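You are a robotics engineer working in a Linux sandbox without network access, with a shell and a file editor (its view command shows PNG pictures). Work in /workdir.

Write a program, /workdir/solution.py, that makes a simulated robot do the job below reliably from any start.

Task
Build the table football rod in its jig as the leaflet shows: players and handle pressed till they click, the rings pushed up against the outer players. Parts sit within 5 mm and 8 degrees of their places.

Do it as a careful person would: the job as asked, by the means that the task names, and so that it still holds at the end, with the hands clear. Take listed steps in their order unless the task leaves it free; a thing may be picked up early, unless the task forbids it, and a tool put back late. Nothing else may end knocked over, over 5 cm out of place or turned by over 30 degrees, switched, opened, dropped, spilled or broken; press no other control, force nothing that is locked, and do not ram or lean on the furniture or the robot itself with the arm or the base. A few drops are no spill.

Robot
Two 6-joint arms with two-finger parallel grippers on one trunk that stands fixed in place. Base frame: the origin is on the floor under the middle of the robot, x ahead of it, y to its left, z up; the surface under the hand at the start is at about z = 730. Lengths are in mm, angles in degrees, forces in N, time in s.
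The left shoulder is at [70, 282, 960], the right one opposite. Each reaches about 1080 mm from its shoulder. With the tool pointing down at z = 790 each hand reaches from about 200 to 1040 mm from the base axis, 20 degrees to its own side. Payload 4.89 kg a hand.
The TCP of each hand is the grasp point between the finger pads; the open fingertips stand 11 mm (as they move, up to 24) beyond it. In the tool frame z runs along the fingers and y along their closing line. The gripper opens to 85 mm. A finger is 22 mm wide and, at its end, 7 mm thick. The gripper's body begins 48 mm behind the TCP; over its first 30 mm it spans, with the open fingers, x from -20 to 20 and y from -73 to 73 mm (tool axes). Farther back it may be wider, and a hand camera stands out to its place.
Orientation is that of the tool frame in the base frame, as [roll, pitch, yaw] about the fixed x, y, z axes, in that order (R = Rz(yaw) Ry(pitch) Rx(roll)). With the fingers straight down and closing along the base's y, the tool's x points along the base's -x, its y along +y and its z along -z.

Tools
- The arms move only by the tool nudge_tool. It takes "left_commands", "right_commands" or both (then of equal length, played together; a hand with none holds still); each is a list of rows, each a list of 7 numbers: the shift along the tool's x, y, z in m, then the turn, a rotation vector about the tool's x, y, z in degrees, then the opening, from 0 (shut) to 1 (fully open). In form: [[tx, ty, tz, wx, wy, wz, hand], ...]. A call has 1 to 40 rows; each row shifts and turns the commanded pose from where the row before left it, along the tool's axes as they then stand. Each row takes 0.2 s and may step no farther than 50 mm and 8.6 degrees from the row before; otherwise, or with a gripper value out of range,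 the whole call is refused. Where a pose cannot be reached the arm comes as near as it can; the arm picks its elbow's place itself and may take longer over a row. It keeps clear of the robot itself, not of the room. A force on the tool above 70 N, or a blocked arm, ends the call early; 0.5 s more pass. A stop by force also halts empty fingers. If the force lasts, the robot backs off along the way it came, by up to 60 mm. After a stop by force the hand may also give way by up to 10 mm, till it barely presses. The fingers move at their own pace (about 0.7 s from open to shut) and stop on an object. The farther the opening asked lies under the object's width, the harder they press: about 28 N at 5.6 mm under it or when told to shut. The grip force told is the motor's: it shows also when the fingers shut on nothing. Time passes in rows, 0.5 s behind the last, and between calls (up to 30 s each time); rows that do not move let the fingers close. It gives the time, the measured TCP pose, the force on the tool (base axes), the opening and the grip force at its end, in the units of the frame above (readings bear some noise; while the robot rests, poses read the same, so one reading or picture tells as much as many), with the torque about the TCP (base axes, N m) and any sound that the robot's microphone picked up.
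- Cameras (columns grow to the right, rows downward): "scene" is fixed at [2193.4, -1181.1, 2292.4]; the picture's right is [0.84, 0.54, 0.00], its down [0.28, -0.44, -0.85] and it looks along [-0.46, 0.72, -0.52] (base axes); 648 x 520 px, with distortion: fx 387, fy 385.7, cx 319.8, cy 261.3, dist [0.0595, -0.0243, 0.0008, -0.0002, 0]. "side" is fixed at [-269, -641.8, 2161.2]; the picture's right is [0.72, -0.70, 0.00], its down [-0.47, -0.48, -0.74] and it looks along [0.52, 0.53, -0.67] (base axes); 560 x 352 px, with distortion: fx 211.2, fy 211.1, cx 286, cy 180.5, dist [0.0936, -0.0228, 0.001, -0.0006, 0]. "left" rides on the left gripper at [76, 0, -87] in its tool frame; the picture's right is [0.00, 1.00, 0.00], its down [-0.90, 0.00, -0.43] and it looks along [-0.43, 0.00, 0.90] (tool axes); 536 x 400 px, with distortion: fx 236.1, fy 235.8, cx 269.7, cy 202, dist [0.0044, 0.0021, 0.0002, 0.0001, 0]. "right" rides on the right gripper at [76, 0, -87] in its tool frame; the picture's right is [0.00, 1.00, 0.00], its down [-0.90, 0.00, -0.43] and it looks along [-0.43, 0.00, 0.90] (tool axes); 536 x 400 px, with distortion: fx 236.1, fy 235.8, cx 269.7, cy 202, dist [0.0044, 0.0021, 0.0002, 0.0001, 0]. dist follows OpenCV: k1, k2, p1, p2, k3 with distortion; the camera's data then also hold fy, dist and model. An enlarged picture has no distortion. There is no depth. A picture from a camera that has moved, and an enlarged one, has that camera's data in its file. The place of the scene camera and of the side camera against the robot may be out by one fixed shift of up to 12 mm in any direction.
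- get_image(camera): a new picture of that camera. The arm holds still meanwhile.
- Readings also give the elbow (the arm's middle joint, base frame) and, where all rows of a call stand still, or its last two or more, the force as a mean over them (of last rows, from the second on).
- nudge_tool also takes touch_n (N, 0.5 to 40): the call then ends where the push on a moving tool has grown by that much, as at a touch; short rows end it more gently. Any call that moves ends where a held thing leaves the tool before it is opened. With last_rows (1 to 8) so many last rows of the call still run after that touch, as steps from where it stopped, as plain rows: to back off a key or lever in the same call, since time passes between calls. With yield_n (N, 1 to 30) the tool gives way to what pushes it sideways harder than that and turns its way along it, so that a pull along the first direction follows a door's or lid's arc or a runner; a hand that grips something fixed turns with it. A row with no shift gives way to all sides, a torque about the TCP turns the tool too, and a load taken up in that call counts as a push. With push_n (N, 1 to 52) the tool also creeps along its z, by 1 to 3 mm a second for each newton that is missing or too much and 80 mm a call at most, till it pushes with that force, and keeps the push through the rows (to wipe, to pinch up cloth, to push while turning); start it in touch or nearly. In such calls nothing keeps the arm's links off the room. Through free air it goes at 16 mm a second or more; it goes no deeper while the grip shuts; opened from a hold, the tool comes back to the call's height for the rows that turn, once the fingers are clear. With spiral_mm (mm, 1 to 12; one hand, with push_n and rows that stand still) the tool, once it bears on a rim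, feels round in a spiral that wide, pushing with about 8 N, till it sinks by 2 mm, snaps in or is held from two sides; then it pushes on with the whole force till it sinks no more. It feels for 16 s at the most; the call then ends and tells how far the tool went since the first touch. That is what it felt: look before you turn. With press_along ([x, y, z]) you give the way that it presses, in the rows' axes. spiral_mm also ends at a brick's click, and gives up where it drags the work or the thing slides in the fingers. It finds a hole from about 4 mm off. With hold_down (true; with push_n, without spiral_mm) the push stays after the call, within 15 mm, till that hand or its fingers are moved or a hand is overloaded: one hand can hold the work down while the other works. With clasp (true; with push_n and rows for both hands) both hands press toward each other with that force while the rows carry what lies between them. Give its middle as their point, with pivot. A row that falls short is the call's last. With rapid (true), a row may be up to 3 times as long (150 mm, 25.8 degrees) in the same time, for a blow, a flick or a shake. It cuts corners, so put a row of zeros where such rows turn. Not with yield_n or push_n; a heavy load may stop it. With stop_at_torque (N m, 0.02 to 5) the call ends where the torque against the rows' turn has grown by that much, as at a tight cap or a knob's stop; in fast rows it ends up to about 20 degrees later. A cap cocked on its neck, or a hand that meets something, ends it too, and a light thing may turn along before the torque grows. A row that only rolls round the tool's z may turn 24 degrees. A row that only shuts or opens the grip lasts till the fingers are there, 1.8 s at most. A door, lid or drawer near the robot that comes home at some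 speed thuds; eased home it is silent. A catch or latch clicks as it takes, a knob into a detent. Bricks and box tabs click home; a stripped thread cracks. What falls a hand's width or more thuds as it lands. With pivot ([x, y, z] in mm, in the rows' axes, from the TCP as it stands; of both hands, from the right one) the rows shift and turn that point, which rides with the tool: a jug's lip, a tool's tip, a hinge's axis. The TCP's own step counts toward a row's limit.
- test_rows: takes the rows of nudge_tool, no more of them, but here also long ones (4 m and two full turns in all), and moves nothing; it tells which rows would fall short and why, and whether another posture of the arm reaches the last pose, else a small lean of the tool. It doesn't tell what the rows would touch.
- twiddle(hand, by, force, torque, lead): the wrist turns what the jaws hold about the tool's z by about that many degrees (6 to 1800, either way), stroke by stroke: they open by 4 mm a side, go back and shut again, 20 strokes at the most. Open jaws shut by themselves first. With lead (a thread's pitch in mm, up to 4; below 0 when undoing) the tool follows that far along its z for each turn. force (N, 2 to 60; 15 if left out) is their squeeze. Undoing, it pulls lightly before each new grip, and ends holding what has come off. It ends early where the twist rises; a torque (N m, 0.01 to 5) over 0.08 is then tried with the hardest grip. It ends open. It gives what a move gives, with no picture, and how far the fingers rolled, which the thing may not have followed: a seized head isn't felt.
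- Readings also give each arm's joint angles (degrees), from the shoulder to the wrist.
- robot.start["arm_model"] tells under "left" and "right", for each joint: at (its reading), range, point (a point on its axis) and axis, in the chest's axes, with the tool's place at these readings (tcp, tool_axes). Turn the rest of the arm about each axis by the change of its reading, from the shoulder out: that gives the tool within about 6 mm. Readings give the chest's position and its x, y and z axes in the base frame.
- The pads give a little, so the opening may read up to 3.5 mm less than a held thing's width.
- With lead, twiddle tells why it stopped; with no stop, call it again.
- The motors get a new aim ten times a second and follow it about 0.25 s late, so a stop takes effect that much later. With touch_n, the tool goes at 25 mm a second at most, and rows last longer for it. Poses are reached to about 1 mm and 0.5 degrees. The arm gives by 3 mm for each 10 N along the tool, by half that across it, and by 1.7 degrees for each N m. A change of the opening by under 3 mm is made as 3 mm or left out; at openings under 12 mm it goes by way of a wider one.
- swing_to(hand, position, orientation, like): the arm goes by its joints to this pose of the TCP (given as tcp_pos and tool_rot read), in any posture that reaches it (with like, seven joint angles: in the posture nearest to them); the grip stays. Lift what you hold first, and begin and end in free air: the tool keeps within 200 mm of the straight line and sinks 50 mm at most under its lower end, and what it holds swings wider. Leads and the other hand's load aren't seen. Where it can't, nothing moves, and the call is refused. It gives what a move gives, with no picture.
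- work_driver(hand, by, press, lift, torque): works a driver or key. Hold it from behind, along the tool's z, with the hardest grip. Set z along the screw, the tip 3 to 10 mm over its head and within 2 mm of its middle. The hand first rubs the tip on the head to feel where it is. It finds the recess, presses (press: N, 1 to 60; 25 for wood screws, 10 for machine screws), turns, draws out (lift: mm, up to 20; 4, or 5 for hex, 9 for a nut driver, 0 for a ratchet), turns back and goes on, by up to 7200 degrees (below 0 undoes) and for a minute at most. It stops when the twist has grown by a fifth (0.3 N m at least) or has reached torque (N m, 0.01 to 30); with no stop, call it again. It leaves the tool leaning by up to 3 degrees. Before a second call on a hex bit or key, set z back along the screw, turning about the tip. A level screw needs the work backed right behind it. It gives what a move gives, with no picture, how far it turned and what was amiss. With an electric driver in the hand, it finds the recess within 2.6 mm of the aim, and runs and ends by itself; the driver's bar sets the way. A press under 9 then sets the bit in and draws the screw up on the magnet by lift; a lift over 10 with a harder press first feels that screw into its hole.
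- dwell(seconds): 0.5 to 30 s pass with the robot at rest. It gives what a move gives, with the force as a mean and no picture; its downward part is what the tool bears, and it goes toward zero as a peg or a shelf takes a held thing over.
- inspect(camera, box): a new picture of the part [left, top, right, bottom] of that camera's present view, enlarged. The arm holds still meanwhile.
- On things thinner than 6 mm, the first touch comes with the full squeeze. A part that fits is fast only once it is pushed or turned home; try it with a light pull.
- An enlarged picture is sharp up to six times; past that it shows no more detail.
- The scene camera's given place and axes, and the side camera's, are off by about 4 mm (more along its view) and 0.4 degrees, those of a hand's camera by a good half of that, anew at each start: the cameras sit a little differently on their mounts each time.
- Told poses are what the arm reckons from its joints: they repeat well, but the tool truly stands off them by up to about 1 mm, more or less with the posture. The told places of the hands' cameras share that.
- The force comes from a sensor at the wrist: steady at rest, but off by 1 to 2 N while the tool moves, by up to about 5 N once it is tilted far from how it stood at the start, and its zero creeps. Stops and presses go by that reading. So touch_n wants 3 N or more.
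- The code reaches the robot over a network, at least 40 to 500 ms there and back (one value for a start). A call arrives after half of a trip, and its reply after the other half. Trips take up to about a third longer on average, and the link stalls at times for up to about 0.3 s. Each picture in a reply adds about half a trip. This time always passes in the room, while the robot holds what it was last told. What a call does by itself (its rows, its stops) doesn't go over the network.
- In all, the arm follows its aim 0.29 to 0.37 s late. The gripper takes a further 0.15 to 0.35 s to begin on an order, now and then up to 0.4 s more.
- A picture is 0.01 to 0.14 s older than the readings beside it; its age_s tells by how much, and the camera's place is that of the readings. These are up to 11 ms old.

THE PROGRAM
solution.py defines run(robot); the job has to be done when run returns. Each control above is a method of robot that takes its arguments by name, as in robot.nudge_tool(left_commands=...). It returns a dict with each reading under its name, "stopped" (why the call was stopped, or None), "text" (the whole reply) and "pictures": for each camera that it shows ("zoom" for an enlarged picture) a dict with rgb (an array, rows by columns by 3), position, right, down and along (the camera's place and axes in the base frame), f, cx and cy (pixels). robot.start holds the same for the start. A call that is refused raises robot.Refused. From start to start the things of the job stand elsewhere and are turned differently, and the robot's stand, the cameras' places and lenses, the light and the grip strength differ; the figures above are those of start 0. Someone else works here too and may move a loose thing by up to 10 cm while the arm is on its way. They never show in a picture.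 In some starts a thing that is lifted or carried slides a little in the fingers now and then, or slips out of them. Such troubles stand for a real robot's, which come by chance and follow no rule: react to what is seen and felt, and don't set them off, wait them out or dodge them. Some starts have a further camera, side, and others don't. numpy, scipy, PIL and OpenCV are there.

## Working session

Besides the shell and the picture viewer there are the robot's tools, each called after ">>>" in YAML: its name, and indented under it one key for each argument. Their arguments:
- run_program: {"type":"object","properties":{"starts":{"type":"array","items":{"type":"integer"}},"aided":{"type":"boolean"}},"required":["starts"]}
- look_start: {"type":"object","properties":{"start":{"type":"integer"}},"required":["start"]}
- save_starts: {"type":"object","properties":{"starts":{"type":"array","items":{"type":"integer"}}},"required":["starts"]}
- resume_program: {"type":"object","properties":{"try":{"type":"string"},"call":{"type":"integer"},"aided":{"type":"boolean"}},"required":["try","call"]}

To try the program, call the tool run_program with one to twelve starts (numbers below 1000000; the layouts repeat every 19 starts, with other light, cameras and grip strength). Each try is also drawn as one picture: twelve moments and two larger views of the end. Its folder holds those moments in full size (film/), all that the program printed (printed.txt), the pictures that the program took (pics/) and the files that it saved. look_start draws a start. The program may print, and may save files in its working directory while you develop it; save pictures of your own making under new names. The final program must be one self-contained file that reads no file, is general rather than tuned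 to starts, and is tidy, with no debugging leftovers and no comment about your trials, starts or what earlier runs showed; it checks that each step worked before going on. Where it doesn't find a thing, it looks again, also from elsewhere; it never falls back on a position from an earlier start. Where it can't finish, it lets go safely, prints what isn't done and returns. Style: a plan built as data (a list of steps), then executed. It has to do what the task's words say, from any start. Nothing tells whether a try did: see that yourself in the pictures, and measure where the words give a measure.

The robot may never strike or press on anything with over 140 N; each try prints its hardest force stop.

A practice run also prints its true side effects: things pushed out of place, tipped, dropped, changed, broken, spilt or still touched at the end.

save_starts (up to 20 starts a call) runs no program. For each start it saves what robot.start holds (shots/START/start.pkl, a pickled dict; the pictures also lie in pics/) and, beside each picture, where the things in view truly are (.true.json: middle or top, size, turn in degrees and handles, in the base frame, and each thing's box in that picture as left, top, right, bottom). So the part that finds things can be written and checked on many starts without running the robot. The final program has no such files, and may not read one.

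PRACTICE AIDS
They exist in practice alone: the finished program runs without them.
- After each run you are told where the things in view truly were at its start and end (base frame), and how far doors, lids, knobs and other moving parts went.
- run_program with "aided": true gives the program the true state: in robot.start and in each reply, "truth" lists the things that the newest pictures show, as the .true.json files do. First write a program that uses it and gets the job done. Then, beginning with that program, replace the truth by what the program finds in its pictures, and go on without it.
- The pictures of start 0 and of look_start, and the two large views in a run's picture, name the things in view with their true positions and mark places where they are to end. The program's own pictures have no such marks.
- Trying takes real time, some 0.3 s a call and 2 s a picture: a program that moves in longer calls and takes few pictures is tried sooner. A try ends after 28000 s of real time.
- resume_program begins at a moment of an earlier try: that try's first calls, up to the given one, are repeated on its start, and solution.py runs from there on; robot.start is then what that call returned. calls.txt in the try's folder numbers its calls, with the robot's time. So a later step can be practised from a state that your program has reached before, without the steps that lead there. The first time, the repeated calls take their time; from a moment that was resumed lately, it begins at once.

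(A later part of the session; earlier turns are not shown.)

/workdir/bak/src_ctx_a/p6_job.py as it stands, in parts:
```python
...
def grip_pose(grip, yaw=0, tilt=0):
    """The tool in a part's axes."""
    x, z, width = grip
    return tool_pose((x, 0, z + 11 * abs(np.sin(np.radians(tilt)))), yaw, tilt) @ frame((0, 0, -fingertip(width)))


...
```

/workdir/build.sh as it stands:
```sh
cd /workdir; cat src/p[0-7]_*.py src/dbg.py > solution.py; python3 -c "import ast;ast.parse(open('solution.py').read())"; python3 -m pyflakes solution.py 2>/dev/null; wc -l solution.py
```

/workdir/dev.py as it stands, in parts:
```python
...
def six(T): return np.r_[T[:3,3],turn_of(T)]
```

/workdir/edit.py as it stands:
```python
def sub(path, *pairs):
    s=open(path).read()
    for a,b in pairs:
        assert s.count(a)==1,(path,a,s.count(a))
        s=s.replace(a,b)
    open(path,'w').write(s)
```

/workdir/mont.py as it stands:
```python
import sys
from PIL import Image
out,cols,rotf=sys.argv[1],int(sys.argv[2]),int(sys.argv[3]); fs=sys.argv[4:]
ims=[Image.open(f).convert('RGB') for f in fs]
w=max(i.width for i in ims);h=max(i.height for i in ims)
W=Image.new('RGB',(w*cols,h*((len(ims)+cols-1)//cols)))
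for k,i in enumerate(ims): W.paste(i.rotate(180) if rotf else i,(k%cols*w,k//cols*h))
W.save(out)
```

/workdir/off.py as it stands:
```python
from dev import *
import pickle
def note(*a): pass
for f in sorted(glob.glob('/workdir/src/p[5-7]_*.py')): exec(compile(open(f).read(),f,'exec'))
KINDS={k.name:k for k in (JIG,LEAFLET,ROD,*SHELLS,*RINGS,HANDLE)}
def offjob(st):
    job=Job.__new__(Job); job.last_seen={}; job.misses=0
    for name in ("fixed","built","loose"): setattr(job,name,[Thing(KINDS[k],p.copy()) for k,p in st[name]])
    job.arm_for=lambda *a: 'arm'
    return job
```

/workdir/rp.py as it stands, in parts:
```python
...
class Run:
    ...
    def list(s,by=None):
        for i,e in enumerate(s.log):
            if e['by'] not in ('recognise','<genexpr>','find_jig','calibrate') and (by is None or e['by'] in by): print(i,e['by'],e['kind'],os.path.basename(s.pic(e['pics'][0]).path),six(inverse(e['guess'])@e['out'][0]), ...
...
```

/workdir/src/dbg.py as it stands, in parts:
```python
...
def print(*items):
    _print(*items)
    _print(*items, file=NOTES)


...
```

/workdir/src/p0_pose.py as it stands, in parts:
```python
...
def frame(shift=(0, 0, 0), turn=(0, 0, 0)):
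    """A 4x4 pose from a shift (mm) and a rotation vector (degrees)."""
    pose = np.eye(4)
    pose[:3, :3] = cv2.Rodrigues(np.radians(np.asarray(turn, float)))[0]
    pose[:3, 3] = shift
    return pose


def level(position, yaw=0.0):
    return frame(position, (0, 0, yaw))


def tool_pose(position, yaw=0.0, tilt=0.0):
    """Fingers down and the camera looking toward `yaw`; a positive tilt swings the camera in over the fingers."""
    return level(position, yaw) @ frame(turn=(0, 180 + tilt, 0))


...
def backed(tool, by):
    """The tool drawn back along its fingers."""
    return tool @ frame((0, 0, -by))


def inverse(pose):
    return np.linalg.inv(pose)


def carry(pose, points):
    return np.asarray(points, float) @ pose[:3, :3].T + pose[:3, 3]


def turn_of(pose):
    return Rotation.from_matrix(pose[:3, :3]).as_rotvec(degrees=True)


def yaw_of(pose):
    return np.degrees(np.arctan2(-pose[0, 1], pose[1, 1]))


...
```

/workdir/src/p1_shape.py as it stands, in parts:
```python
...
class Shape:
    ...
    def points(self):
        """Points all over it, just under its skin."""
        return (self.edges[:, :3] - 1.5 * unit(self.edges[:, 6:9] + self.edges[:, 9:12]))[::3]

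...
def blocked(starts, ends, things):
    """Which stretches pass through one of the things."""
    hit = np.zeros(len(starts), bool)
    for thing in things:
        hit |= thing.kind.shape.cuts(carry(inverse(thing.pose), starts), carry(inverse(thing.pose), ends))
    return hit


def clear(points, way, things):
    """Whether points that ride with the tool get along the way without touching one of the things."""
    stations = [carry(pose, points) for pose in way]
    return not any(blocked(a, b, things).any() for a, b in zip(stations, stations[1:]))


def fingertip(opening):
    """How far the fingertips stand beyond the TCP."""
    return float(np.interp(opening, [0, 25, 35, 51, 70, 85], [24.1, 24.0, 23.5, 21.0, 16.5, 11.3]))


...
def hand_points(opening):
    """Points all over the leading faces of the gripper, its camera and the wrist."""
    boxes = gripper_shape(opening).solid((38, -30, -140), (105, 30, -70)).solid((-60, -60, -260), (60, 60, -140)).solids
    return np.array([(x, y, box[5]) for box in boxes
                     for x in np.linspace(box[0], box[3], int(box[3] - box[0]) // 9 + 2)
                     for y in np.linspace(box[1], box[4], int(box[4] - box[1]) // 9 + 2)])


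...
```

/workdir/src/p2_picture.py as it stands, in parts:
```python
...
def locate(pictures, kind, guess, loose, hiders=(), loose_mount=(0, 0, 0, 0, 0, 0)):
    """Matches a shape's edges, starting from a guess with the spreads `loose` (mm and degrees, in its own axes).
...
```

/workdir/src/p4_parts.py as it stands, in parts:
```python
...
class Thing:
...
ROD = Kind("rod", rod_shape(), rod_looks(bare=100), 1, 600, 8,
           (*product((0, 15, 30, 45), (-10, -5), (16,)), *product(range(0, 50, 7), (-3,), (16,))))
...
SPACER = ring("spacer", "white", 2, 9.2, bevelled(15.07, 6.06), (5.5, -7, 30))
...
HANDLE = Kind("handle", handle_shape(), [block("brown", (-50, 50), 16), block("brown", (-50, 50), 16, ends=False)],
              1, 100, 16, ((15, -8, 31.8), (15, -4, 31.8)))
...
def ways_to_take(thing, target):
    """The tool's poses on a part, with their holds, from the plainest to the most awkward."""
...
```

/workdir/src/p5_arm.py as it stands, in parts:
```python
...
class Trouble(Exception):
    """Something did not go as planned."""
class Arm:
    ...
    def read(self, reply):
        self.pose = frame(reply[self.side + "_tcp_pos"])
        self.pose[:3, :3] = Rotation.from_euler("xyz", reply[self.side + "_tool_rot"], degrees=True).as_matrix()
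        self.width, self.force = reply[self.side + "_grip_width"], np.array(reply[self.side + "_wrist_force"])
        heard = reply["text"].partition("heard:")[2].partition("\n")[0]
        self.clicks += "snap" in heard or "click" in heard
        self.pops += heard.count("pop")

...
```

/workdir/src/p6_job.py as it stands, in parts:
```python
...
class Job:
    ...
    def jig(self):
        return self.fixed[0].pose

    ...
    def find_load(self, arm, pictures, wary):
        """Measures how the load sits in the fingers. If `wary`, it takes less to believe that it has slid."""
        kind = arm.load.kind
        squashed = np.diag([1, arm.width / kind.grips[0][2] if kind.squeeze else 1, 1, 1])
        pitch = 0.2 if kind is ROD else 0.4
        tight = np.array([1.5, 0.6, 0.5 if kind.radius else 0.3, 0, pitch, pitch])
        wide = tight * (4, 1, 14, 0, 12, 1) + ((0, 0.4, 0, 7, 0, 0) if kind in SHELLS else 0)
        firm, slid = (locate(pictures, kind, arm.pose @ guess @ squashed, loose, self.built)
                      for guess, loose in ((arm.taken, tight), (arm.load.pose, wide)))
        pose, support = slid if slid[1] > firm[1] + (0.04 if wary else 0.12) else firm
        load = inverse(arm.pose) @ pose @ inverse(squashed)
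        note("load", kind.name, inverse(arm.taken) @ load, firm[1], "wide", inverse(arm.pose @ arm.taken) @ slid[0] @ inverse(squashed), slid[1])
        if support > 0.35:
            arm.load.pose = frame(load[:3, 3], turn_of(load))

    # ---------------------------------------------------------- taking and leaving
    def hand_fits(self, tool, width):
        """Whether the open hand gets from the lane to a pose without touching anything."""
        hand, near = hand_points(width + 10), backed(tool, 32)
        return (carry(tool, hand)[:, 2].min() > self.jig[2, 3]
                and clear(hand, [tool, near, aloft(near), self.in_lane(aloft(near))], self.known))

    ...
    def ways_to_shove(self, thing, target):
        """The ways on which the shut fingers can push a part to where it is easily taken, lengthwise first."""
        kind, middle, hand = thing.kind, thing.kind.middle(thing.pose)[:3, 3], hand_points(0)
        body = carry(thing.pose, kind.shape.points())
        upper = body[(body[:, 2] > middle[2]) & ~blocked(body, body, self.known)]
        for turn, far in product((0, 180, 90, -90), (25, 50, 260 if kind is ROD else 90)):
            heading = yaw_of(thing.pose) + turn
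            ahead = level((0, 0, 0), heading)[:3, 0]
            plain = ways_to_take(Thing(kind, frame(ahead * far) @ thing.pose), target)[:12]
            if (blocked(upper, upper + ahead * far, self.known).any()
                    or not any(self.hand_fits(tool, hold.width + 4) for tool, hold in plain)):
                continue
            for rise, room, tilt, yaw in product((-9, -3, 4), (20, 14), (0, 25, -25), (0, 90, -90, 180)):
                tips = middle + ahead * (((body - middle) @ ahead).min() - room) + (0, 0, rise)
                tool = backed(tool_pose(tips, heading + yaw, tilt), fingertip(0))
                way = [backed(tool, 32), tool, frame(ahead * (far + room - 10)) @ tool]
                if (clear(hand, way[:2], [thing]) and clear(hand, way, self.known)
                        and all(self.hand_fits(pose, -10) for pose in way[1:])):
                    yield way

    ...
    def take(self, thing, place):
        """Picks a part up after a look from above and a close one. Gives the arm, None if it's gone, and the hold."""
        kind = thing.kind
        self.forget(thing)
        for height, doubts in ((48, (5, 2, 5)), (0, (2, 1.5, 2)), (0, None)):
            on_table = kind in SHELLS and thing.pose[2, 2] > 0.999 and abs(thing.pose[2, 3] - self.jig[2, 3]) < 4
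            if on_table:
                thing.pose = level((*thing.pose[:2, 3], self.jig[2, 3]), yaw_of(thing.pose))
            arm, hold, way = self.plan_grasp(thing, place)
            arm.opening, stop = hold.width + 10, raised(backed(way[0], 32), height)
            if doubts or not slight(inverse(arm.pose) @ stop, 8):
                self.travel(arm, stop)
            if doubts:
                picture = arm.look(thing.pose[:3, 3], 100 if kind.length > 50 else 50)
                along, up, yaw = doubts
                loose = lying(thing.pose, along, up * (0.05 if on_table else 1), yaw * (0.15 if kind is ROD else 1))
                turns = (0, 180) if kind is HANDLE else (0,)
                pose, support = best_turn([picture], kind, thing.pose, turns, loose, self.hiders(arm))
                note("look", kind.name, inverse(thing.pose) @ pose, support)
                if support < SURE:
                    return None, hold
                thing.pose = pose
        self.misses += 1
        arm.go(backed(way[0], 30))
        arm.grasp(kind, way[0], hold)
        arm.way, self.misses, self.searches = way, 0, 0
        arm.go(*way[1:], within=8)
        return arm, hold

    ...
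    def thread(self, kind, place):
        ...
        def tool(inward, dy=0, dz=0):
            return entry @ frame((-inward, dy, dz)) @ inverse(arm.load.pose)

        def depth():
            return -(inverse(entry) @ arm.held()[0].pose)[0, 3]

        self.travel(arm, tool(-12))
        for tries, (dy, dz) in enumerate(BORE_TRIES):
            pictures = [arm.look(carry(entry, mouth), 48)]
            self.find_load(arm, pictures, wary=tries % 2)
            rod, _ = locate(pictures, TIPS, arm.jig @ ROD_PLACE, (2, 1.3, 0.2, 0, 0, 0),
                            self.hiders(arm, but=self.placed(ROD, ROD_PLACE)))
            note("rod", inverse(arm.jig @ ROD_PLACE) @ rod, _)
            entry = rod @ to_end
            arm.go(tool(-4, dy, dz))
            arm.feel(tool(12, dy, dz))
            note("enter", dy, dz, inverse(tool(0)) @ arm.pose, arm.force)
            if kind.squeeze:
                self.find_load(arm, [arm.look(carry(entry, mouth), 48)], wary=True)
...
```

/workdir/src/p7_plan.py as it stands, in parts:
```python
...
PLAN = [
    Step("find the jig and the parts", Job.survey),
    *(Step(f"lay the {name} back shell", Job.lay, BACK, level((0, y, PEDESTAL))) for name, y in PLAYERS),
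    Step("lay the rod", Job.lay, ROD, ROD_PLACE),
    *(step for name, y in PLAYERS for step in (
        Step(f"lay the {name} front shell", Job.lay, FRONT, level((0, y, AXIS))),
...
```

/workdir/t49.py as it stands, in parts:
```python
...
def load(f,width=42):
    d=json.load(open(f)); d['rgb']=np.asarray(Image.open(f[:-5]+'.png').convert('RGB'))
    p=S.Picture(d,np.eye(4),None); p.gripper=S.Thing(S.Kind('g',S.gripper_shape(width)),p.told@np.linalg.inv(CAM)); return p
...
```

```bash
cd /workdir && export OMP_NUM_THREADS=1 && cat > t50.py <<'P'
import pickle,glob,numpy as np,collections
st=collections.defaultdict(list)
for f in sorted(glob.glob('runs/0[3-6]*/log.pkl')):
    try: L=pickle.load(open(f,'rb'))
    except Exception as e: continue
    i=0
    while i<len(L)-1:
        a,b=L[i],L[i+1]
        if a['by']=='<genexpr>' and b['by']=='<genexpr>' and a['kind']==b['kind'] and abs(a['loose'][0]-1.5)<1e-6 and abs(b['loose'][0]-6)<1e-6:
            st[a['kind']].append((max(a['out'][1],b['out'][1]),f.split('/')[1],i)); i+=2
        else: i+=1
for k,v in st.items():
    s=np.array([x[0] for x in v]); print(k,len(s),np.round(np.percentile(s,[0,1,5,25,50]),2),[(round(x[0],2),x[1],x[2]) for x in sorted(v)[:6]])
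P
python3 t50.py; cat > t51.py <<'P'
import sys; sys.argv=sys.argv[:1]
from t49 import *
def sup(f,kind,grip,width):
    p=load(f,width); tool=p.gripper.pose; g=tool@np.linalg.inv(S.grip_pose(grip))
    tight=np.array([1.5,.6,.5,0,.4,.4]); wide=tight*(4,1,14,0,12,1)
    print(f,[round(S.locate([p],kind,g,l+np.array([1,1,1,0,0,0]))[1],2) for l in (tight,wide)])
for n in (433,437,446,473,528): sup(f'runs/064_start701/pics/{n}_zoom.json',S.SPACER,S.SPACER.grips[0],29)
for n in (428,433,437,482,512): sup(f'runs/065_start715/pics/{n}_zoom.json',S.HANDLE,S.HANDLE.grips[0],31)
P
python3 t51.py; grep -n "note(" src/p6_job.py | head -30
```

```text
back shell 132 [0.64 0.65 0.69 0.75 0.82] [(0.64, '058_start515', 124), (0.65, '058_start515', 121), (0.66, '063_start521', 68), (0.66, '051_start300', 69), (0.69, '057_start506', 71), (0.69, '058_start515', 130)]
rod 28 [0.78 0.79 0.81 0.88 0.91] [(0.78, '057_start506', 80), (0.8, '051_start314', 77), (0.82, '051_start300', 75), (0.83, '051_start309', 82), (0.84, '057_start505', 84), (0.86, '058_start512', 160)]
front shell 87 [0.74 0.74 0.75 0.82 0.86] [(0.74, '051_start300', 93), (0.74, '057_start505', 119), (0.74, '063_start524', 106), (0.75, '051_start309', 94), (0.75, '051_start314', 89), (0.76, '063_start521', 98)]
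spacer 56 [0.78 0.8  0.82 0.86 0.89] [(0.78, '051_start313', 268), (0.81, '051_start309', 122), (0.81, '051_start314', 117), (0.82, '055_start417', 183), (0.83, '058_start512', 225), (0.83, '051_start311', 151)]
buffer 202 [0.61 0.65 0.73 0.77 0.81] [(0.61, '056_start411', 25), (0.65, '056_start411', 35), (0.65, '056_start411', 30), (0.69, '056_start411', 27), (0.7, '051_start313', 278), (0.71, '056_start411', 32)]
bearing 27 [0.87 0.87 0.88 0.9  0.92] [(0.87, '051_start309', 141), (0.88, '051_start314', 133), (0.88, '051_start309', 138), (0.89, '051_start313', 284), (0.89, '055_start411', 133), (0.89, '057_start504', 210)]
handle 25 [0.86 0.87 0.91 0.96 0.96] [(0.86, '051_start300', 150), (0.91, '051_start309', 150), (0.93, '051_start311', 176), (0.94, '058_start514', 196), (0.94, '058_start510', 211), (0.94, '062_start503', 119)]
runs/064_start701/pics/433_zoom.json [0.3, 0.35]
runs/064_start701/pics/437_zoom.json [0.34, 0.32]
runs/064_start701/pics/446_zoom.json [0.35, 0.33]
runs/064_start701/pics/473_zoom.json [0.29, 0.38]
runs/064_start701/pics/528_zoom.json [0.86, 0.86]
runs/065_start715/pics/428_zoom.json [0.48, 0.63]
runs/065_start715/pics/433_zoom.json [0.57, 0.67]
runs/065_start715/pics/437_zoom.json [0.56, 0.63]
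runs/065_start715/pics/482_zoom.json [0.52, 0.77]
runs/065_start715/pics/512_zoom.json [0.93, 0.86]
126:        note("felt", arm.pose[2, 3] - board[2, 3])
131:        note("calibrate", arm.side, jig, support, arm.mount)
153:        note("survey", *[item for thing in self.fixed + self.loose for item in ("\n   ", thing.kind.name, thing.pose)])
185:        note("examine", kind.name, spot, "->", pose, support)
209:        note("load", kind.name, inverse(arm.taken) @ load, firm[1], "wide", inverse(arm.pose @ arm.taken) @ slid[0] @ inverse(squashed), slid[1])
277:                note("shove", thing.pose, tool, end)
304:                note("look", kind.name, inverse(thing.pose) @ pose, support)
340:            note("hand over", inverse(shell) @ found, support, "hold", hold.tool)
403:            note("seat", inverse(tool) @ arm.pose, arm.force)
414:        note("confirm", kind.name, miss, support)
432:        note("target", inverse(target) @ found, support)
445:        note("press from", arm.pose[2, 3] - tool[2, 3])
447:        note("press", clicked, arm.pose[2, 3] - tool[2, 3])
485:            note("rod", inverse(arm.jig @ ROD_PLACE) @ rod, _)
489:            note("enter", dy, dz, inverse(tool(0)) @ arm.pose, arm.force)
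510:            note("slide", inverse(home) @ arm.pose, arm.force)
527:        note("gap", kind.name, inverse(jig @ place) @ pose, support, sure)
548:        note("pushed", inverse(tool) @ arm.pose)
550:        note("pressed", inverse(tool) @ arm.pose)
```

```bash
cd /workdir && export OMP_NUM_THREADS=1 && sed -n 196,214p src/p6_job.py && python3 - <<'P'
from edit import sub
sub('src/p6_job.py',
 ('"""Measures how the load sits in the fingers. If `wary`, it takes less to believe that it has slid."""',
  '"""Measures how the load sits in the fingers, if it shows there. If `wary`, a slide is sooner believed."""'),
 ('''        if support > 0.35:
            arm.load.pose = frame(load[:3, 3], turn_of(load))
''','''        if support > 0.45:
            arm.load.pose = frame(load[:3, 3], turn_of(load))
        return support > 0.45
'''),
 ('''            self.find_load(arm, pictures, wary=tries % 2)
            rod, _''','''            if not self.find_load(arm, pictures, wary=tries % 2) and tries:
                raise Trouble(f"the {kind.name} has shifted too far in the fingers")
            rod, _'''),
 ('turns = (0, 180) if kind is HANDLE else (0,)','turns = (0, 180) if kind is HANDLE and height else (0,)    # its ends are best told from above'))
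P
diff bak/src_1455/p6_job.py src/p6_job.py; cat res.py exp5.py; sed -n 68,120p src/dbg.py; tail -3 runs/063_start524/calls.txt runs/063_start523/calls.txt; cat runs/063_start523/printed.txt
```

```text
        return support > SURE

    def find_load(self, arm, pictures, wary):
        """Measures how the load sits in the fingers. If `wary`, it takes less to believe that it has slid."""
        kind = arm.load.kind
        squashed = np.diag([1, arm.width / kind.grips[0][2] if kind.squeeze else 1, 1, 1])
        pitch = 0.2 if kind is ROD else 0.4
        tight = np.array([1.5, 0.6, 0.5 if kind.radius else 0.3, 0, pitch, pitch])
        wide = tight * (4, 1, 14, 0, 12, 1) + ((0, 0.4, 0, 7, 0, 0) if kind in SHELLS else 0)
        firm, slid = (locate(pictures, kind, arm.pose @ guess @ squashed, loose, self.built)
                      for guess, loose in ((arm.taken, tight), (arm.load.pose, wide)))
        pose, support = slid if slid[1] > firm[1] + (0.04 if wary else 0.12) else firm
        load = inverse(arm.pose) @ pose @ inverse(squashed)
        note("load", kind.name, inverse(arm.taken) @ load, firm[1], "wide", inverse(arm.pose @ arm.taken) @ slid[0] @ inverse(squashed), slid[1])
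        if support > 0.35:
            arm.load.pose = frame(load[:3, 3], turn_of(load))

    # ---------------------------------------------------------- taking and leaving

199c199
<         """Measures how the load sits in the fingers. If `wary`, it takes less to believe that it has slid."""
---
>         """Measures how the load sits in the fingers, if it shows there. If `wary`, a slide is sooner believed."""
210c210
<         if support > 0.35:
---
>         if support > 0.45:
211a212
>         return support > 0.45
302c303
<                 turns = (0, 180) if kind is HANDLE else (0,)
---
>                 turns = (0, 180) if kind is HANDLE and height else (0,)    # its ends are best told from above
482c483,484
<             self.find_load(arm, pictures, wary=tries % 2)
---
>             if not self.find_load(arm, pictures, wary=tries % 2) and tries:
>                 raise Trouble(f"the {kind.name} has shifted too far in the fingers")
"""python3 res.py RUN 'step text' [exp.py]: builds a solution.py that resumes at that step"""
import sys,glob,pickle,base64,zlib,subprocess
subprocess.run('bash build.sh',shell=True)
d=glob.glob(f'runs/{sys.argv[1]}*')[0]; S=pickle.load(open(d+'/states.pkl','rb'))
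k=[k for k in S if sys.argv[2] in k][0]; st=dict(S[k],step=k)
with open('solution.py','a') as f:
    f.write('\nRESUME = %r\n'%base64.b64encode(zlib.compress(pickle.dumps((st,S['start'])))).decode())
    if len(sys.argv)>3: f.write(open(sys.argv[3]).read())
print(d,k,'call',st['call'])

def experiment(job, spy):
    global Job, PLAN
    job.arms["right"].clicks = 3
    for arm in job.arms.values():
        arm.read(spy._r.start)
        arm.aim, arm.opening = arm.pose, arm.width
    job.out = []
    text = [k for k in (pickle.loads(zlib.decompress(base64.b64decode(RESUME)))[0]["step"],)][0]
    step = next(s for s in PLAN if s.text == text)
    job.loose = [t for t in job.loose if t.kind is not step.kind]
    Job = lambda robot: job
    PLAN = PLAN[PLAN.index(step):]
    _run(spy)


def resumed_job(spy):
    state, start = pickle.loads(zlib.decompress(base64.b64decode(RESUME)))
    kinds = {k.name: k for k in (JIG, LEAFLET, BACK, FRONT, ROD, SPACER, BUFFER, BEARING, HANDLE)}
    spy.start, spy.n = start, state["call"]
    job = Job(spy)
    for name in ("fixed", "built", "loose"):
        setattr(job, name, [Thing(kinds[k], p) for k, p in state[name]])
    job.surveys, job.out = state["surveys"], [job.arms[s] for s in state["out"]]
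    job.ground = TopView([], 730)
    job.ground.shares["green"] = np.ones(TopView.SIZE) if state.get("green") is None else np.unpackbits(state["green"]).reshape(TopView.SIZE) * 1.0
    for s, a in job.arms.items():
        d = state["arms"][s]
        a.jig, a.opening, a.aim, a.pose = d["jig"], d["opening"], d["aim"], d["pose"]
        a.mount[:] = d["mount"]
    return job, state["step"]


def run(robot):
    global Job, PLAN
    spy = Spy(robot)
    STATES["start"] = {k: v for k, v in robot.start.items() if k != "pictures"}
    if not RESUME:
        STATES["start"]["pictures"] = {s: {**robot.start["pictures"][s], "rgb": np.zeros_like(robot.start["pictures"][s]["rgb"])} for s in ("left", "right")}
    try:
        if RESUME:
            job, text = resumed_job(spy)
            STATES["start"] = spy.start
            if "experiment" in globals():
                return experiment(job, spy)
            Job = lambda robot: job
            PLAN = PLAN[[s.text for s in PLAN].index(text):]
        _run(spy)
    finally:
        pickle.dump(LOG, open("log.pkl", "wb"))
        pickle.dump(STATES, open("states.pkl", "wb"))


DROPS = None    # (seed, chance per part, kinds)
_play = Arm.play


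def play(self, rows, **options):
    spy = self.robot
    if DROPS and self.load:
        if "rng" not in spy.__dict__:
            spy.rng, spy.load, spy.dropped = np.random.default_rng(DROPS[0] + int(spy.start["left_tcp_pos"][0] * 10)), None, set()
        if spy.load is not self.load:
            step = [k for k in STATES][-1]
            spy.load, spy.left = self.load, None
            if step not in spy.dropped and self.load.kind.name in DROPS[2] and spy.rng.random() < DROPS[1]:
                spy.dropped.add(step)
Trouble in 'lay the left back shell': the back shell slipped out of the fingers
Trouble in 'lay the left back shell': the back shell slipped out of the fingers
Trouble in 'lay the right back shell': the back shell slipped out of the fingers
Trouble in 'lay the rod': the rod slipped out of the fingers
Trouble in 'lay the rod': no hand could take the rod where it lay
Trouble in 'lay the rod': no hand could take the rod where it lay
Trouble in 'lay the rod': no hand could take the rod where it lay
Trouble in 'lay the rod': no hand could take the rod where it lay
Trouble in 'lay the rod': no hand could take the rod where it lay
Trouble in 'lay the rod': no hand could take the rod where it lay
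Not done: lay the rod; lay the left front shell; press the left player shut; lay the middle front shell; press the middle player shut; lay the right front shell; press the right player shut; thread the left spacer; thread the left buffer; thread the right spacer; thread the right buffer; thread the bearing; put the handle on; press the left player if it has popped open; press the middle player if it has popped open; press the right player if it has popped open; press the handle home; push the right rings up; push the left rings up; make sure that the players and the handle holdtail: option used in invalid context -- 3
```

```bash
cd /workdir && export OMP_NUM_THREADS=1 && tail -n 2 runs/063_start523/calls.txt && tail -n 2 runs/063_start524/calls.txt && sed 's/clicks = 3/clicks = 0/' exp5.py > exp6.py && python3 res.py 063_start523 'lay the rod' exp6.py
```

```text
338 888.5 s nudge_tool
339 891.6 s nudge_tool
352 687.6 s nudge_tool
353 691.0 s nudge_tool
1795 solution.py
runs/063_start523 lay the rod call 261
```

>>> resume_program:
  try: "runs/063_start523"
  call: 339
  aided: true

```text
start 523: the program ran to its end; ended at 1206 s after 80 calls; force stops 0; side effects: none; picture: runs/066_start523/film.png
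truly, at the start (base frame, mm): player back shell middle [697.0, 238.0, 739.0], turned 169.0 degrees; player back shell middle [611.0, -439.0, 739.0], turned -32.0 degrees; player back shell middle [482.0, -343.0, 739.0], turned 155.0 degrees; football rod middle [781.0, -130.0, 758.0], turned 0.0 degrees; spacer middle [721.0, 24.0, 749.0], turned 0.0 degrees; buffer middle [722.0, -124.0, 751.0], turned 91.0 degrees; spacer middle [722.0, 99.0, 749.0], turned 0.0 degrees; buffer middle [722.0, -189.0, 751.0], turned -90.0 degrees; bearing middle [722.0, -45.0, 753.0], turned 180.0 degrees; player front shell middle [527.0, 222.0, 737.0], turned 119.0 degrees; player front shell middle [484.0, -101.0, 737.0], turned -12.0 degrees; player front shell middle [560.0, -639.0, 737.0], turned 80.0 degrees; rod handle middle [722.0, -305.0, 750.0], turned -2.0 degrees
truly, at the end (base frame, mm): player back shell middle [606.0, 100.0, 770.0], turned -90.0 degrees; player back shell middle [606.0, -281.0, 770.0], turned -90.0 degrees; player back shell middle [606.0, -90.0, 770.0], turned -90.0 degrees; football rod middle [689.0, -134.0, 740.0], turned 154.0 degrees; spacer middle [719.0, 13.0, 743.0], turned 46.0 degrees; buffer middle [734.0, -124.0, 755.0], turned 180.0 degrees; spacer middle [722.0, 95.0, 749.0], turned -3.0 degrees; buffer middle [722.0, -189.0, 751.0], turned -90.0 degrees; bearing middle [824.0, -201.0, 740.0], turned 2.0 degrees; player front shell middle [527.0, 222.0, 737.0], turned 119.0 degrees; player front shell middle [484.0, -101.0, 737.0], turned -12.0 degrees; player front shell middle [560.0, -639.0, 737.0], turned 80.0 degrees; rod handle middle [722.0, -305.0, 750.0], turned -2.0 degrees
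Trouble in 'lay the rod': no hand could take the rod where it lay
Trouble in 'lay the rod': no hand could take the rod where it lay
Trouble in 'lay the rod': no hand could take the rod where it lay
Trouble in 'lay the rod': no hand could take the rod where it lay
Trouble in 'lay the rod': no hand could take the rod where it lay
Trouble in 'lay the rod': no hand could take the rod where it lay
Trouble in 'lay the rod': no hand could take the rod where it lay
Not done: lay the rod; lay the left front shell; press the left player shut; lay the middle front shell; press the middle player shut; lay the right front shell; press the right player shut; thread the left spacer; thread the left buffer; thread the right spacer; thread the right buffer; thread the bearing; put the handle on; press the left player if it has popped open; press the middle player if it has popped open; press the right player if it has popped open; press the handle home; push the right rings up; push the left rings up; make sure that the players and the handle hold
```

```bash
cd /workdir && export OMP_NUM_THREADS=1 && cut -c1-200 runs/066_start523/notes.txt | head -90; grep -n TRUE runs/063_start523/notes.txt | tail -12; ls runs/066_start523/pics | grep png | tr '\n' ' '
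```

```text
AT call 261 cpu 0.97 MB 97
STEP lay the rod
      TRUE leaflet [959.0, -43.0, 863.0] -90.00 0 [730.0, 995.0]
   looks rod (687.3 -133.9 751.2 | 0.2 -0.2 89.2) 0.90
examine rod (688.0 -132.0 750.5 | 0.0 0.0 90.0) -> (689.5 -132.5 740.5 | 0.2 0.2 -90.4) 0.73
      TRUTH ([689.0, -134.0, 740.0], 154.0, 90, [727.0, 753.0]) ([722.0, -305.0, 750.0], -2.0, 90, [734.0, 766.0])
Trouble in 'lay the rod': no hand could take the rod where it lay
STEP lay the rod
   looks rod (685.6 -132.6 748.3 | 0.2 0.2 -89.9) 0.90
examine rod (689.5 -132.5 750.5 | -0.0 -0.0 -90.4) -> (689.8 -132.2 739.9 | 0.2 0.2 -90.4) 0.69
      TRUTH ([689.0, -134.0, 740.0], 154.0, 90, [727.0, 753.0]) ([722.0, -305.0, 750.0], -2.0, 90, [734.0, 766.0])
Trouble in 'lay the rod': no hand could take the rod where it lay
STEP lay the rod
   looks rod (684.8 -132.1 750.5 | 0.1 0.1 -90.4) 0.90
examine rod (689.8 -132.2 750.5 | -0.0 -0.0 -90.4) -> (689.6 -132.6 740.4 | 0.2 0.2 -90.4) 0.69
      TRUTH ([689.0, -134.0, 740.0], 154.0, 90, [727.0, 753.0]) ([722.0, -305.0, 750.0], -2.0, 90, [734.0, 766.0])
Trouble in 'lay the rod': no hand could take the rod where it lay
STEP lay the rod
   looks rod (688.2 -131.0 750.1 | -0.3 -0.3 -91.2) 0.90
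examine rod (689.6 -132.6 750.5 | -0.0 -0.0 -90.4) -> (689.8 -131.4 739.8 | 0.0 0.0 -90.5) 0.74
      TRUTH ([689.0, -134.0, 740.0], 154.0, 90, [727.0, 753.0]) ([722.0, -305.0, 750.0], -2.0, 90, [734.0, 766.0])
Trouble in 'lay the rod': no hand could take the rod where it lay
STEP lay the rod
   looks rod (688.2 -133.3 747.4 | -0.1 -0.1 -90.7) 0.90
examine rod (689.8 -131.4 750.5 | -0.0 -0.0 -90.5) -> (689.6 -131.8 739.7 | 0.0 0.0 -90.5) 0.75
      TRUTH ([689.0, -134.0, 740.0], 154.0, 90, [727.0, 753.0]) ([722.0, -305.0, 750.0], -2.0, 90, [734.0, 766.0])
Trouble in 'lay the rod': no hand could take the rod where it lay
STEP lay the rod
   looks rod (687.6 -132.6 747.8 | 0.0 0.0 -90.6) 0.90
examine rod (689.6 -131.8 750.5 | -0.0 -0.0 -90.5) -> (689.6 -132.4 740.1 | 0.1 0.1 -90.4) 0.66
      TRUTH ([689.0, -134.0, 740.0], 154.0, 90, [727.0, 753.0]) ([722.0, -305.0, 750.0], -2.0, 90, [734.0, 766.0])
Trouble in 'lay the rod': no hand could take the rod where it lay
STEP lay the rod
   looks rod (688.6 -132.9 747.8 | 0.0 0.0 -90.9) 0.90
examine rod (689.6 -132.4 750.5 | -0.0 -0.0 -90.4) -> (689.9 -131.5 739.2 | 0.1 0.1 -90.4) 0.75
      TRUTH ([689.0, -134.0, 740.0], 154.0, 90, [727.0, 753.0]) ([722.0, -305.0, 750.0], -2.0, 90, [734.0, 766.0])
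Trouble in 'lay the rod': no hand could take the rod where it lay
Not done: lay the rod; lay the left front shell; press the left player shut; lay the middle front shell; press the middle player shut; lay the right front shell; press the right player shut; thread th
87:      TRUE player back shell [606.0, 100.0, 770.0] -90.00 0 [761.0, 779.0]
94:      TRUE player back shell [607.0, -90.0, 794.0] -90.00 0 [785.0, 803.0]
98:      TRUE player back shell [606.0, -90.0, 770.0] -90.00 0 [761.0, 779.0]
108:      TRUE player back shell [600.0, -344.0, 739.0] -97.00 0 [730.0, 748.0]
119:      TRUE player back shell [501.0, -401.0, 739.0] -90.00 0 [730.0, 748.0]
126:      TRUE player back shell [606.0, -280.0, 795.0] -90.00 1 [786.0, 804.0]
130:      TRUE player back shell [606.0, -281.0, 770.0] -90.00 0 [761.0, 779.0]
140:      TRUE football rod [689.0, -134.0, 740.0] 154.00 90 [727.0, 753.0]
141:      TRUE spacer [719.0, 13.0, 743.0] 46.00 167 [733.0, 754.0]
142:      TRUE buffer [734.0, -124.0, 755.0] 180.00 90 [732.0, 779.0]
143:      TRUE spacer [722.0, 95.0, 749.0] -3.00 90 [728.0, 770.0]
144:      TRUE bearing [824.0, -201.0, 740.0] 2.00 0 [730.0, 750.0]
388_right.png 390_right.png 392_right.png 394_right.png 397_left.png 399_left.png 401_left.png 405_right.png 407_right.png 409_right.png 415_right.png 417_right.png 419_right.png 424_right.png 426_right.png 429_right.png 434_right.png 436_right.png 438_right.png 444_right.png 446_right.png 448_right.png 453_right.png 455_right.png 457_right.png 463_right.png 465_right.png 467_right.png 
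```

```bash
cd /workdir && export OMP_NUM_THREADS=1 && cat t44.py; cat runs/066_start523/calls.txt | awk '{printf "%s:%s ",$1,$4}'; python3 mont.py v/r523.png 2 0 runs/066_start523/pics/405_right.png runs/066_start523/pics/407_right.png runs/066_start523/pics/409_right.png runs/066_start523/pics/392_right.png
```

```text
from off import *
import ast
def f(s): return [float(x) for x in s.split()]
for d in sys.argv[1:]:
    L=open(f'runs/{d}/notes.txt').read().split('\n')
    n=max(i for i,l in enumerate(L) if 'no hand c' in l)
    l=[x for x in L[:n] if x.startswith('examine')][-1]
    m=re.match(r'examine (.*?) \((.*?) \| (.*?)\) -> \((.*?) \| (.*?)\) (.*)',l)
    thing=Thing(KINDS[m[1]],frame(f(m[4]),f(m[5])))
    S=pickle.load(open(f'runs/{d}/states.pkl','rb')); step=L[n].split("'")[1]
    job=offjob(S[step]); job.loose=[t for t in job.loose if t.kind is not thing.kind]
    place=next(s.place for s in PLAN if s.text==step)
    job.shove=lambda *a:None
    try: job.plan_grasp(thing,place); g='grasp ok'
    except Trouble: g='no grasp'
    t=time.time(); w=list(islice(job.ways_to_shove(thing,job.jig@place),12))
    print(d,thing.kind.name,six(inverse(job.jig)@thing.pose),g,len(w),'t %.1f'%(time.time()-t),*( [six(w[0][1]),(w[0][2]-w[0][1])[:3,3]] if w else []))
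1:nudge_tool 2:nudge_tool 3:nudge_tool 4:get_image 5:nudge_tool 6:get_image 7:nudge_tool 8:get_image 9:nudge_tool 10:get_image 11:nudge_tool 12:nudge_tool 13:get_image 14:nudge_tool 15:get_image 16:nudge_tool 17:get_image 18:nudge_tool 19:get_image 20:nudge_tool 21:get_image 22:nudge_tool 23:get_image 24:nudge_tool 25:nudge_tool 26:nudge_tool 27:nudge_tool 28:get_image 29:nudge_tool 30:get_image 31:nudge_tool 32:get_image 33:nudge_tool 34:get_image 35:nudge_tool 36:nudge_tool 37:nudge_tool 38:test_rows 39:nudge_tool 40:nudge_tool 41:inspect 42:test_rows 43:nudge_tool 44:inspect 45:test_rows 46:nudge_tool 47:inspect 48:nudge_tool 49:inspect 50:nudge_tool 51:inspect 52:test_rows 53:nudge_tool 54:inspect 55:nudge_tool 56:inspect 57:nudge_tool 58:inspect 59:test_rows 60:nudge_tool 61:inspect 62:test_rows 63:nudge_tool 64:inspect 65:test_rows 66:nudge_tool 67:nudge_tool 68:nudge_tool 69:nudge_tool 70:nudge_tool 71:nudge_tool 72:test_rows 73:nudge_tool 74:inspect 75:nudge_tool 76:inspect 77:nudge_tool 78:inspect 79:test_rows 80:nudge_tool 81:inspect 82:test_rows 83:nudge_tool 84:inspect 85:test_rows 86:nudge_tool 87:nudge_tool 88:nudge_tool 89:nudge_tool 90:nudge_tool 91:nudge_tool 92:nudge_tool 93:test_rows 94:nudge_tool 95:inspect 96:nudge_tool 97:inspect 98:nudge_tool 99:inspect 100:test_rows 101:nudge_tool 102:inspect 103:test_rows 104:nudge_tool 105:inspect 106:test_rows 107:nudge_tool 108:nudge_tool 109:nudge_tool 110:nudge_tool 111:nudge_tool 112:get_image 113:inspect 114:nudge_tool 115:nudge_tool 116:nudge_tool 117:nudge_tool 118:nudge_tool 119:get_image 120:inspect 121:nudge_tool 122:nudge_tool 123:nudge_tool 124:nudge_tool 125:get_image 126:inspect 127:nudge_tool 128:nudge_tool 129:nudge_tool 130:nudge_tool 131:get_image 132:inspect 133:nudge_tool 134:nudge_tool 135:nudge_tool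 136:nudge_tool 137:get_image 138:inspect 139:nudge_tool 140:nudge_tool 141:nudge_tool 142:nudge_tool 143:get_image 144:inspect 145:nudge_tool 146:nudge_tool 147:nudge_tool 148:nudge_tool 149:get_image 150:inspect 151:nudge_tool 152:nudge_tool 153:nudge_tool 154:nudge_tool 155:get_image 156:inspect 157:nudge_tool 158:nudge_tool 159:nudge_tool 160:nudge_tool 161:get_image 162:inspect 163:nudge_tool 164:nudge_tool 165:nudge_tool 166:nudge_tool 167:nudge_tool 168:inspect 169:nudge_tool 170:test_rows 171:nudge_tool 172:inspect 173:test_rows 174:nudge_tool 175:inspect 176:test_rows 177:nudge_tool 178:nudge_tool 179:nudge_tool 180:nudge_tool 181:nudge_tool 182:get_image 183:inspect 184:nudge_tool 185:nudge_tool 186:nudge_tool 187:nudge_tool 188:nudge_tool 189:inspect 190:test_rows 191:nudge_tool 192:inspect 193:test_rows 194:nudge_tool 195:inspect 196:test_rows 197:nudge_tool 198:nudge_tool 199:nudge_tool 200:nudge_tool 201:nudge_tool 202:nudge_tool 203:nudge_tool 204:test_rows 205:nudge_tool 206:inspect 207:nudge_tool 208:inspect 209:nudge_tool 210:inspect 211:test_rows 212:nudge_tool 213:inspect 214:nudge_tool 215:inspect 216:nudge_tool 217:inspect 218:test_rows 219:nudge_tool 220:inspect 221:test_rows 222:nudge_tool 223:inspect 224:test_rows 225:nudge_tool 226:nudge_tool 227:nudge_tool 228:nudge_tool 229:nudge_tool 230:test_rows 231:nudge_tool 232:nudge_tool 233:nudge_tool 234:nudge_tool 235:test_rows 236:nudge_tool 237:inspect 238:nudge_tool 239:inspect 240:nudge_tool 241:inspect 242:test_rows 243:nudge_tool 244:inspect 245:test_rows 246:nudge_tool 247:inspect 248:test_rows 249:nudge_tool 250:nudge_tool 251:nudge_tool 252:nudge_tool 253:nudge_tool 254:get_image 255:inspect 256:nudge_tool 257:nudge_tool 258:nudge_tool 259:nudge_tool 260:nudge_tool 261:inspect 262:test_rows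 263:nudge_tool 264:inspect 265:test_rows 266:nudge_tool 267:inspect 268:test_rows 269:nudge_tool 270:nudge_tool 271:nudge_tool 272:nudge_tool 273:nudge_tool 274:nudge_tool 275:nudge_tool 276:nudge_tool 277:nudge_tool 278:test_rows 279:nudge_tool 280:get_image 281:nudge_tool 282:get_image 283:nudge_tool 284:get_image 285:test_rows 286:nudge_tool 287:get_image 288:nudge_tool 289:get_image 290:nudge_tool 291:get_image 292:nudge_tool 293:nudge_tool 294:test_rows 295:nudge_tool 296:get_image 297:nudge_tool 298:get_image 299:nudge_tool 300:get_image 301:nudge_tool 302:nudge_tool 303:test_rows 304:nudge_tool 305:get_image 306:nudge_tool 307:get_image 308:nudge_tool 309:get_image 310:nudge_tool 311:nudge_tool 312:test_rows 313:nudge_tool 314:get_image 315:nudge_tool 316:get_image 317:nudge_tool 318:get_image 319:nudge_tool 320:nudge_tool 321:test_rows 322:nudge_tool 323:get_image 324:nudge_tool 325:get_image 326:nudge_tool 327:get_image 328:nudge_tool 329:nudge_tool 330:test_rows 331:nudge_tool 332:get_image 333:nudge_tool 334:get_image 335:nudge_tool 336:get_image 337:nudge_tool 338:nudge_tool 339:nudge_tool 340:nudge_tool 341:get_image 342:nudge_tool 343:get_image 344:nudge_tool 345:get_image 346:nudge_tool 347:get_image 348:nudge_tool 349:nudge_tool 350:get_image 351:nudge_tool 352:get_image 353:nudge_tool 354:get_image 355:nudge_tool 356:test_rows 357:nudge_tool 358:get_image 359:nudge_tool 360:get_image 361:nudge_tool 362:get_image 363:nudge_tool 364:nudge_tool 365:test_rows 366:nudge_tool 367:get_image 368:nudge_tool 369:get_image 370:nudge_tool 371:get_image 372:nudge_tool 373:nudge_tool 374:test_rows 375:nudge_tool 376:get_image 377:nudge_tool 378:get_image 379:nudge_tool 380:get_image 381:nudge_tool 382:nudge_tool 383:test_rows 384:nudge_tool 385:get_image 386:nudge_tool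 387:get_image 388:nudge_tool 389:get_image 390:nudge_tool 391:nudge_tool 392:test_rows 393:nudge_tool 394:get_image 395:nudge_tool 396:get_image 397:nudge_tool 398:get_image 399:nudge_tool 400:nudge_tool 401:test_rows 402:nudge_tool 403:get_image 404:nudge_tool 405:get_image 406:nudge_tool 407:get_image 408:nudge_tool 409:nudge_tool 410:test_rows 411:nudge_tool 412:get_image 413:nudge_tool 414:get_image 415:nudge_tool 416:get_image 417:nudge_tool 418:nudge_tool 419:nudge_tool 
```

View /workdir/v/r523.png

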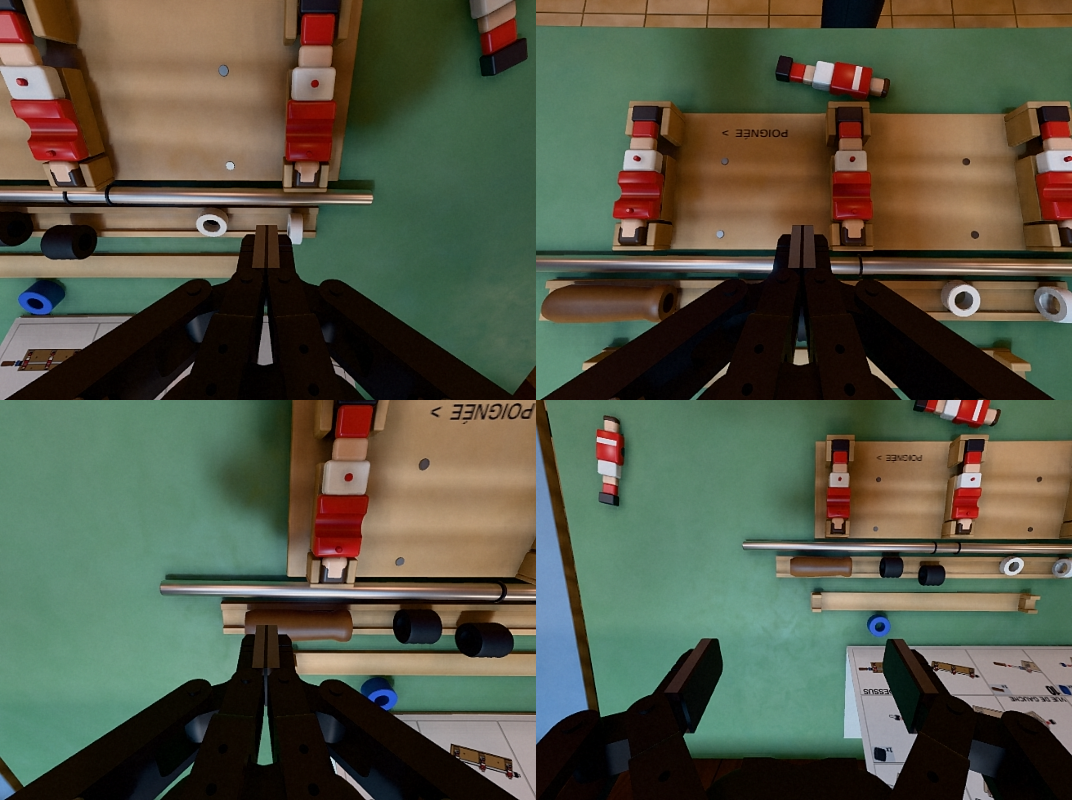

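```bash
cd /workdir && export OMP_NUM_THREADS=1 && bash build.sh && cat > t52.py <<'P'
from off import *
def f(s): return [float(x) for x in s.split()]
S=pickle.load(open('runs/063_start523/states.pkl','rb')); step='lay the rod'
place=next(s.place for s in PLAN if s.text==step)
for d in ('063_start523','066_start523'):
  for l in [x for x in open(f'runs/{d}/notes.txt').read().split('\n') if x.startswith('examine rod')][-4:]:
    m=re.match(r'examine (.*?) \((.*?) \| (.*?)\) -> \((.*?) \| (.*?)\) (.*)',l)
    thing=Thing(KINDS[m[1]],frame(f(m[4]),f(m[5])))
    job=offjob(S[step]); job.loose=[t for t in job.loose if t.kind is not thing.kind]
    t=time.time(); w=list(islice(job.ways_to_shove(thing,job.jig@place),12))
    print(d,six(inverse(job.jig)@thing.pose),len(w),'t %.1f'%(time.time()-t),*( [six(inverse(job.jig)@w[0][1]),(w[0][2]-w[0][1])[:3,3]] if w else []))
print([(t.kind.name,six(inverse(job.jig)@t.pose)) for t in job.known])
P
python3 t52.py
```

```text
1795 solution.py
063_start523 [ 84.62 -41.22   9.11   0.09  -0.08 -90.3 ] 0 t 10.9
063_start523 [ 84.42 -42.02  10.01   0.09  -0.08 -90.3 ] 0 t 11.3
063_start523 [ 84.32 -42.62  10.61   0.09  -0.08 -90.2 ] 12 t 6.8 [ 85.41 276.65  25.05   0.31 179.89  -0.19] [  -1.89 -269.99    0.  ]
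063_start523 [ 84.22 -42.92  11.01   0.29   0.12 -90.2 ] 12 t 6.9 [ 85.31 276.37  25.45   0.31 179.89  -0.19] [  -1.89 -269.99    0.  ]
066_start523 [ 84.72 -41.12   9.51  -0.01  -0.18 -90.3 ] 0 t 11.3
066_start523 [ 84.52 -41.52   9.41  -0.01  -0.18 -90.3 ] 0 t 11.3
066_start523 [ 84.52 -42.12   9.81   0.09  -0.08 -90.2 ] 0 t 10.6
066_start523 [ 84.82 -41.22   8.91   0.09  -0.08 -90.2 ] 0 t 10.9
[('jig', array([ 0.,  0.,  0.,  0.,  0., -0.])), ('leaflet', array([260.63,  46.63,   0.39,  -0.12,  -0.11,   1.2 ])), ('back shell', array([ -1.21, 189.59,  30.16,  -0.07,   0.54,   0.03])), ('back shell', array([-0.51,  0.45, 31.13, -0.  ,  0.13, -0.05])), ('back shell', array([   0.44, -190.18,   31.34,    0.  ,   -0.37,   -0.37])), ('front shell', array([ -78.4 ,  313.26,   -1.86,    0.1 ,   -0.19, -151.03])), ('spacer', array([115.98, 189.28,  19.57,  -0.18,   0.01,  90.96])), ('spacer', array([115.99, 113.81,  18.4 ,  -0.18,   0.01,  89.82])), ('bearing', array([117.08,  44.98,  21.71,  -0.18,   0.01,  89.22])), ('front shell', array([-121.49,  -11.04,   -0.95,   -0.17,   -0.01,   78.13])), ('buffer', array([117.11, -33.59,  20.78,  -0.18,   0.01,  90.15])), ('buffer', array([117.02, -98.85,  20.94,  -0.18,   0.01,  90.11])), ('handle', array([ 117.4 , -214.51,   20.98,   -0.01,   -0.18,  -90.24])), ('front shell', array([ -42.81, -548.83,    1.03,   -0.17,    0.16,  169.63]))]
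```

```bash
cd /workdir && export OMP_NUM_THREADS=1 && sed -i 's/260 if kind is ROD else 90/290 if kind is ROD else 90/' src/p6_job.py && bash build.sh && python3 t52.py | head -8 && python3 res.py 063_start523 'lay the rod' exp6.py
```

```text
1795 solution.py
063_start523 [ 84.62 -41.22   9.11   0.09  -0.08 -90.3 ] 0 t 11.2
063_start523 [ 84.42 -42.02  10.01   0.09  -0.08 -90.3 ] 0 t 10.5
063_start523 [ 84.32 -42.62  10.61   0.09  -0.08 -90.2 ] 12 t 6.6 [ 85.41 276.65  25.05   0.31 179.89  -0.19] [  -2.09 -299.99    0.  ]
063_start523 [ 84.22 -42.92  11.01   0.29   0.12 -90.2 ] 12 t 6.7 [ 85.31 276.37  25.45   0.31 179.89  -0.19] [  -2.1  -299.99    0.  ]
066_start523 [ 84.72 -41.12   9.51  -0.01  -0.18 -90.3 ] 0 t 10.8
066_start523 [ 84.52 -41.52   9.41  -0.01  -0.18 -90.3 ] 0 t 10.6
066_start523 [ 84.52 -42.12   9.81   0.09  -0.08 -90.2 ] 0 t 10.7
066_start523 [ 84.82 -41.22   8.91   0.09  -0.08 -90.2 ] 0 t 10.6
1795 solution.py
runs/063_start523 lay the rod call 261
```

```bash
cd /workdir && export OMP_NUM_THREADS=1 && bash build.sh && cat > t53.py <<'P'
from off import *
S=pickle.load(open('runs/063_start523/states.pkl','rb')); step='lay the rod'
place=next(s.place for s in PLAN if s.text==step)
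job=offjob(S[step]); job.loose=[t for t in job.loose if t.kind is not ROD]
thing=Thing(ROD,job.jig@frame((84.5,-41.5,9.4),(0,0,-90.3))); target=job.jig@place; self=job
kind, middle, hand = thing.kind, thing.kind.middle(thing.pose)[:3, 3], hand_points(0)
body = carry(thing.pose, kind.shape.points())
upper = body[(body[:, 2] > middle[2]) & ~blocked(body, body, self.known)]
for turn,far in product((0,180),(290,)):
    heading = yaw_of(thing.pose) + turn
    ahead = level((0, 0, 0), heading)[:3, 0]
    plain = ways_to_take(Thing(kind, frame(ahead * far) @ thing.pose), target)[:12]
    print(turn,far,blocked(upper, upper + ahead * far, self.known).any(),[int(self.hand_fits(tool, hold.width + 4)) for tool, hold in plain])
    for rise, room, tilt, yaw in product((-9, -3, 4), (20,), (0,), (0, 90,)):
        tips = middle + ahead * (((body - middle) @ ahead).min() - room) + (0, 0, rise)
        tool = backed(tool_pose(tips, heading + yaw, tilt), fingertip(0))
        way = [backed(tool, 32), tool, frame(ahead * (far + room - 10)) @ tool]
        print('  ',rise,yaw,clear(hand, way[:2], [thing]),[t.kind.name for t in self.known if not clear(hand, way, [t])],[self.hand_fits(pose, -10) for pose in way[1:]])
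P
python3 t53.py
```

```text
1795 solution.py
0 290 False [0, 0, 0, 0, 0, 0, 0, 0, 0, 0, 0, 0]
   -9 0 True ['jig', 'back shell', 'back shell', 'spacer', 'spacer', 'bearing', 'buffer'] [np.False_, np.False_]
   -9 90 True [] [np.False_, np.False_]
   -3 0 True ['jig', 'bearing'] [True, False]
   -3 90 True [] [True, True]
   4 0 True ['back shell', 'bearing'] [True, False]
   4 90 True [] [True, True]
180 290 False [0, 0, 0, 0, 0, 0, 0, 0, 0, 0, 0, 0]
   -9 0 True ['jig', 'back shell', 'buffer', 'buffer', 'handle'] [np.False_, np.False_]
   -9 90 True ['jig', 'back shell'] [np.False_, np.False_]
   -3 0 True ['jig'] [True, True]
   -3 90 True ['jig'] [True, True]
   4 0 True ['jig', 'back shell'] [True, True]
   4 90 True [] [True, True]
```

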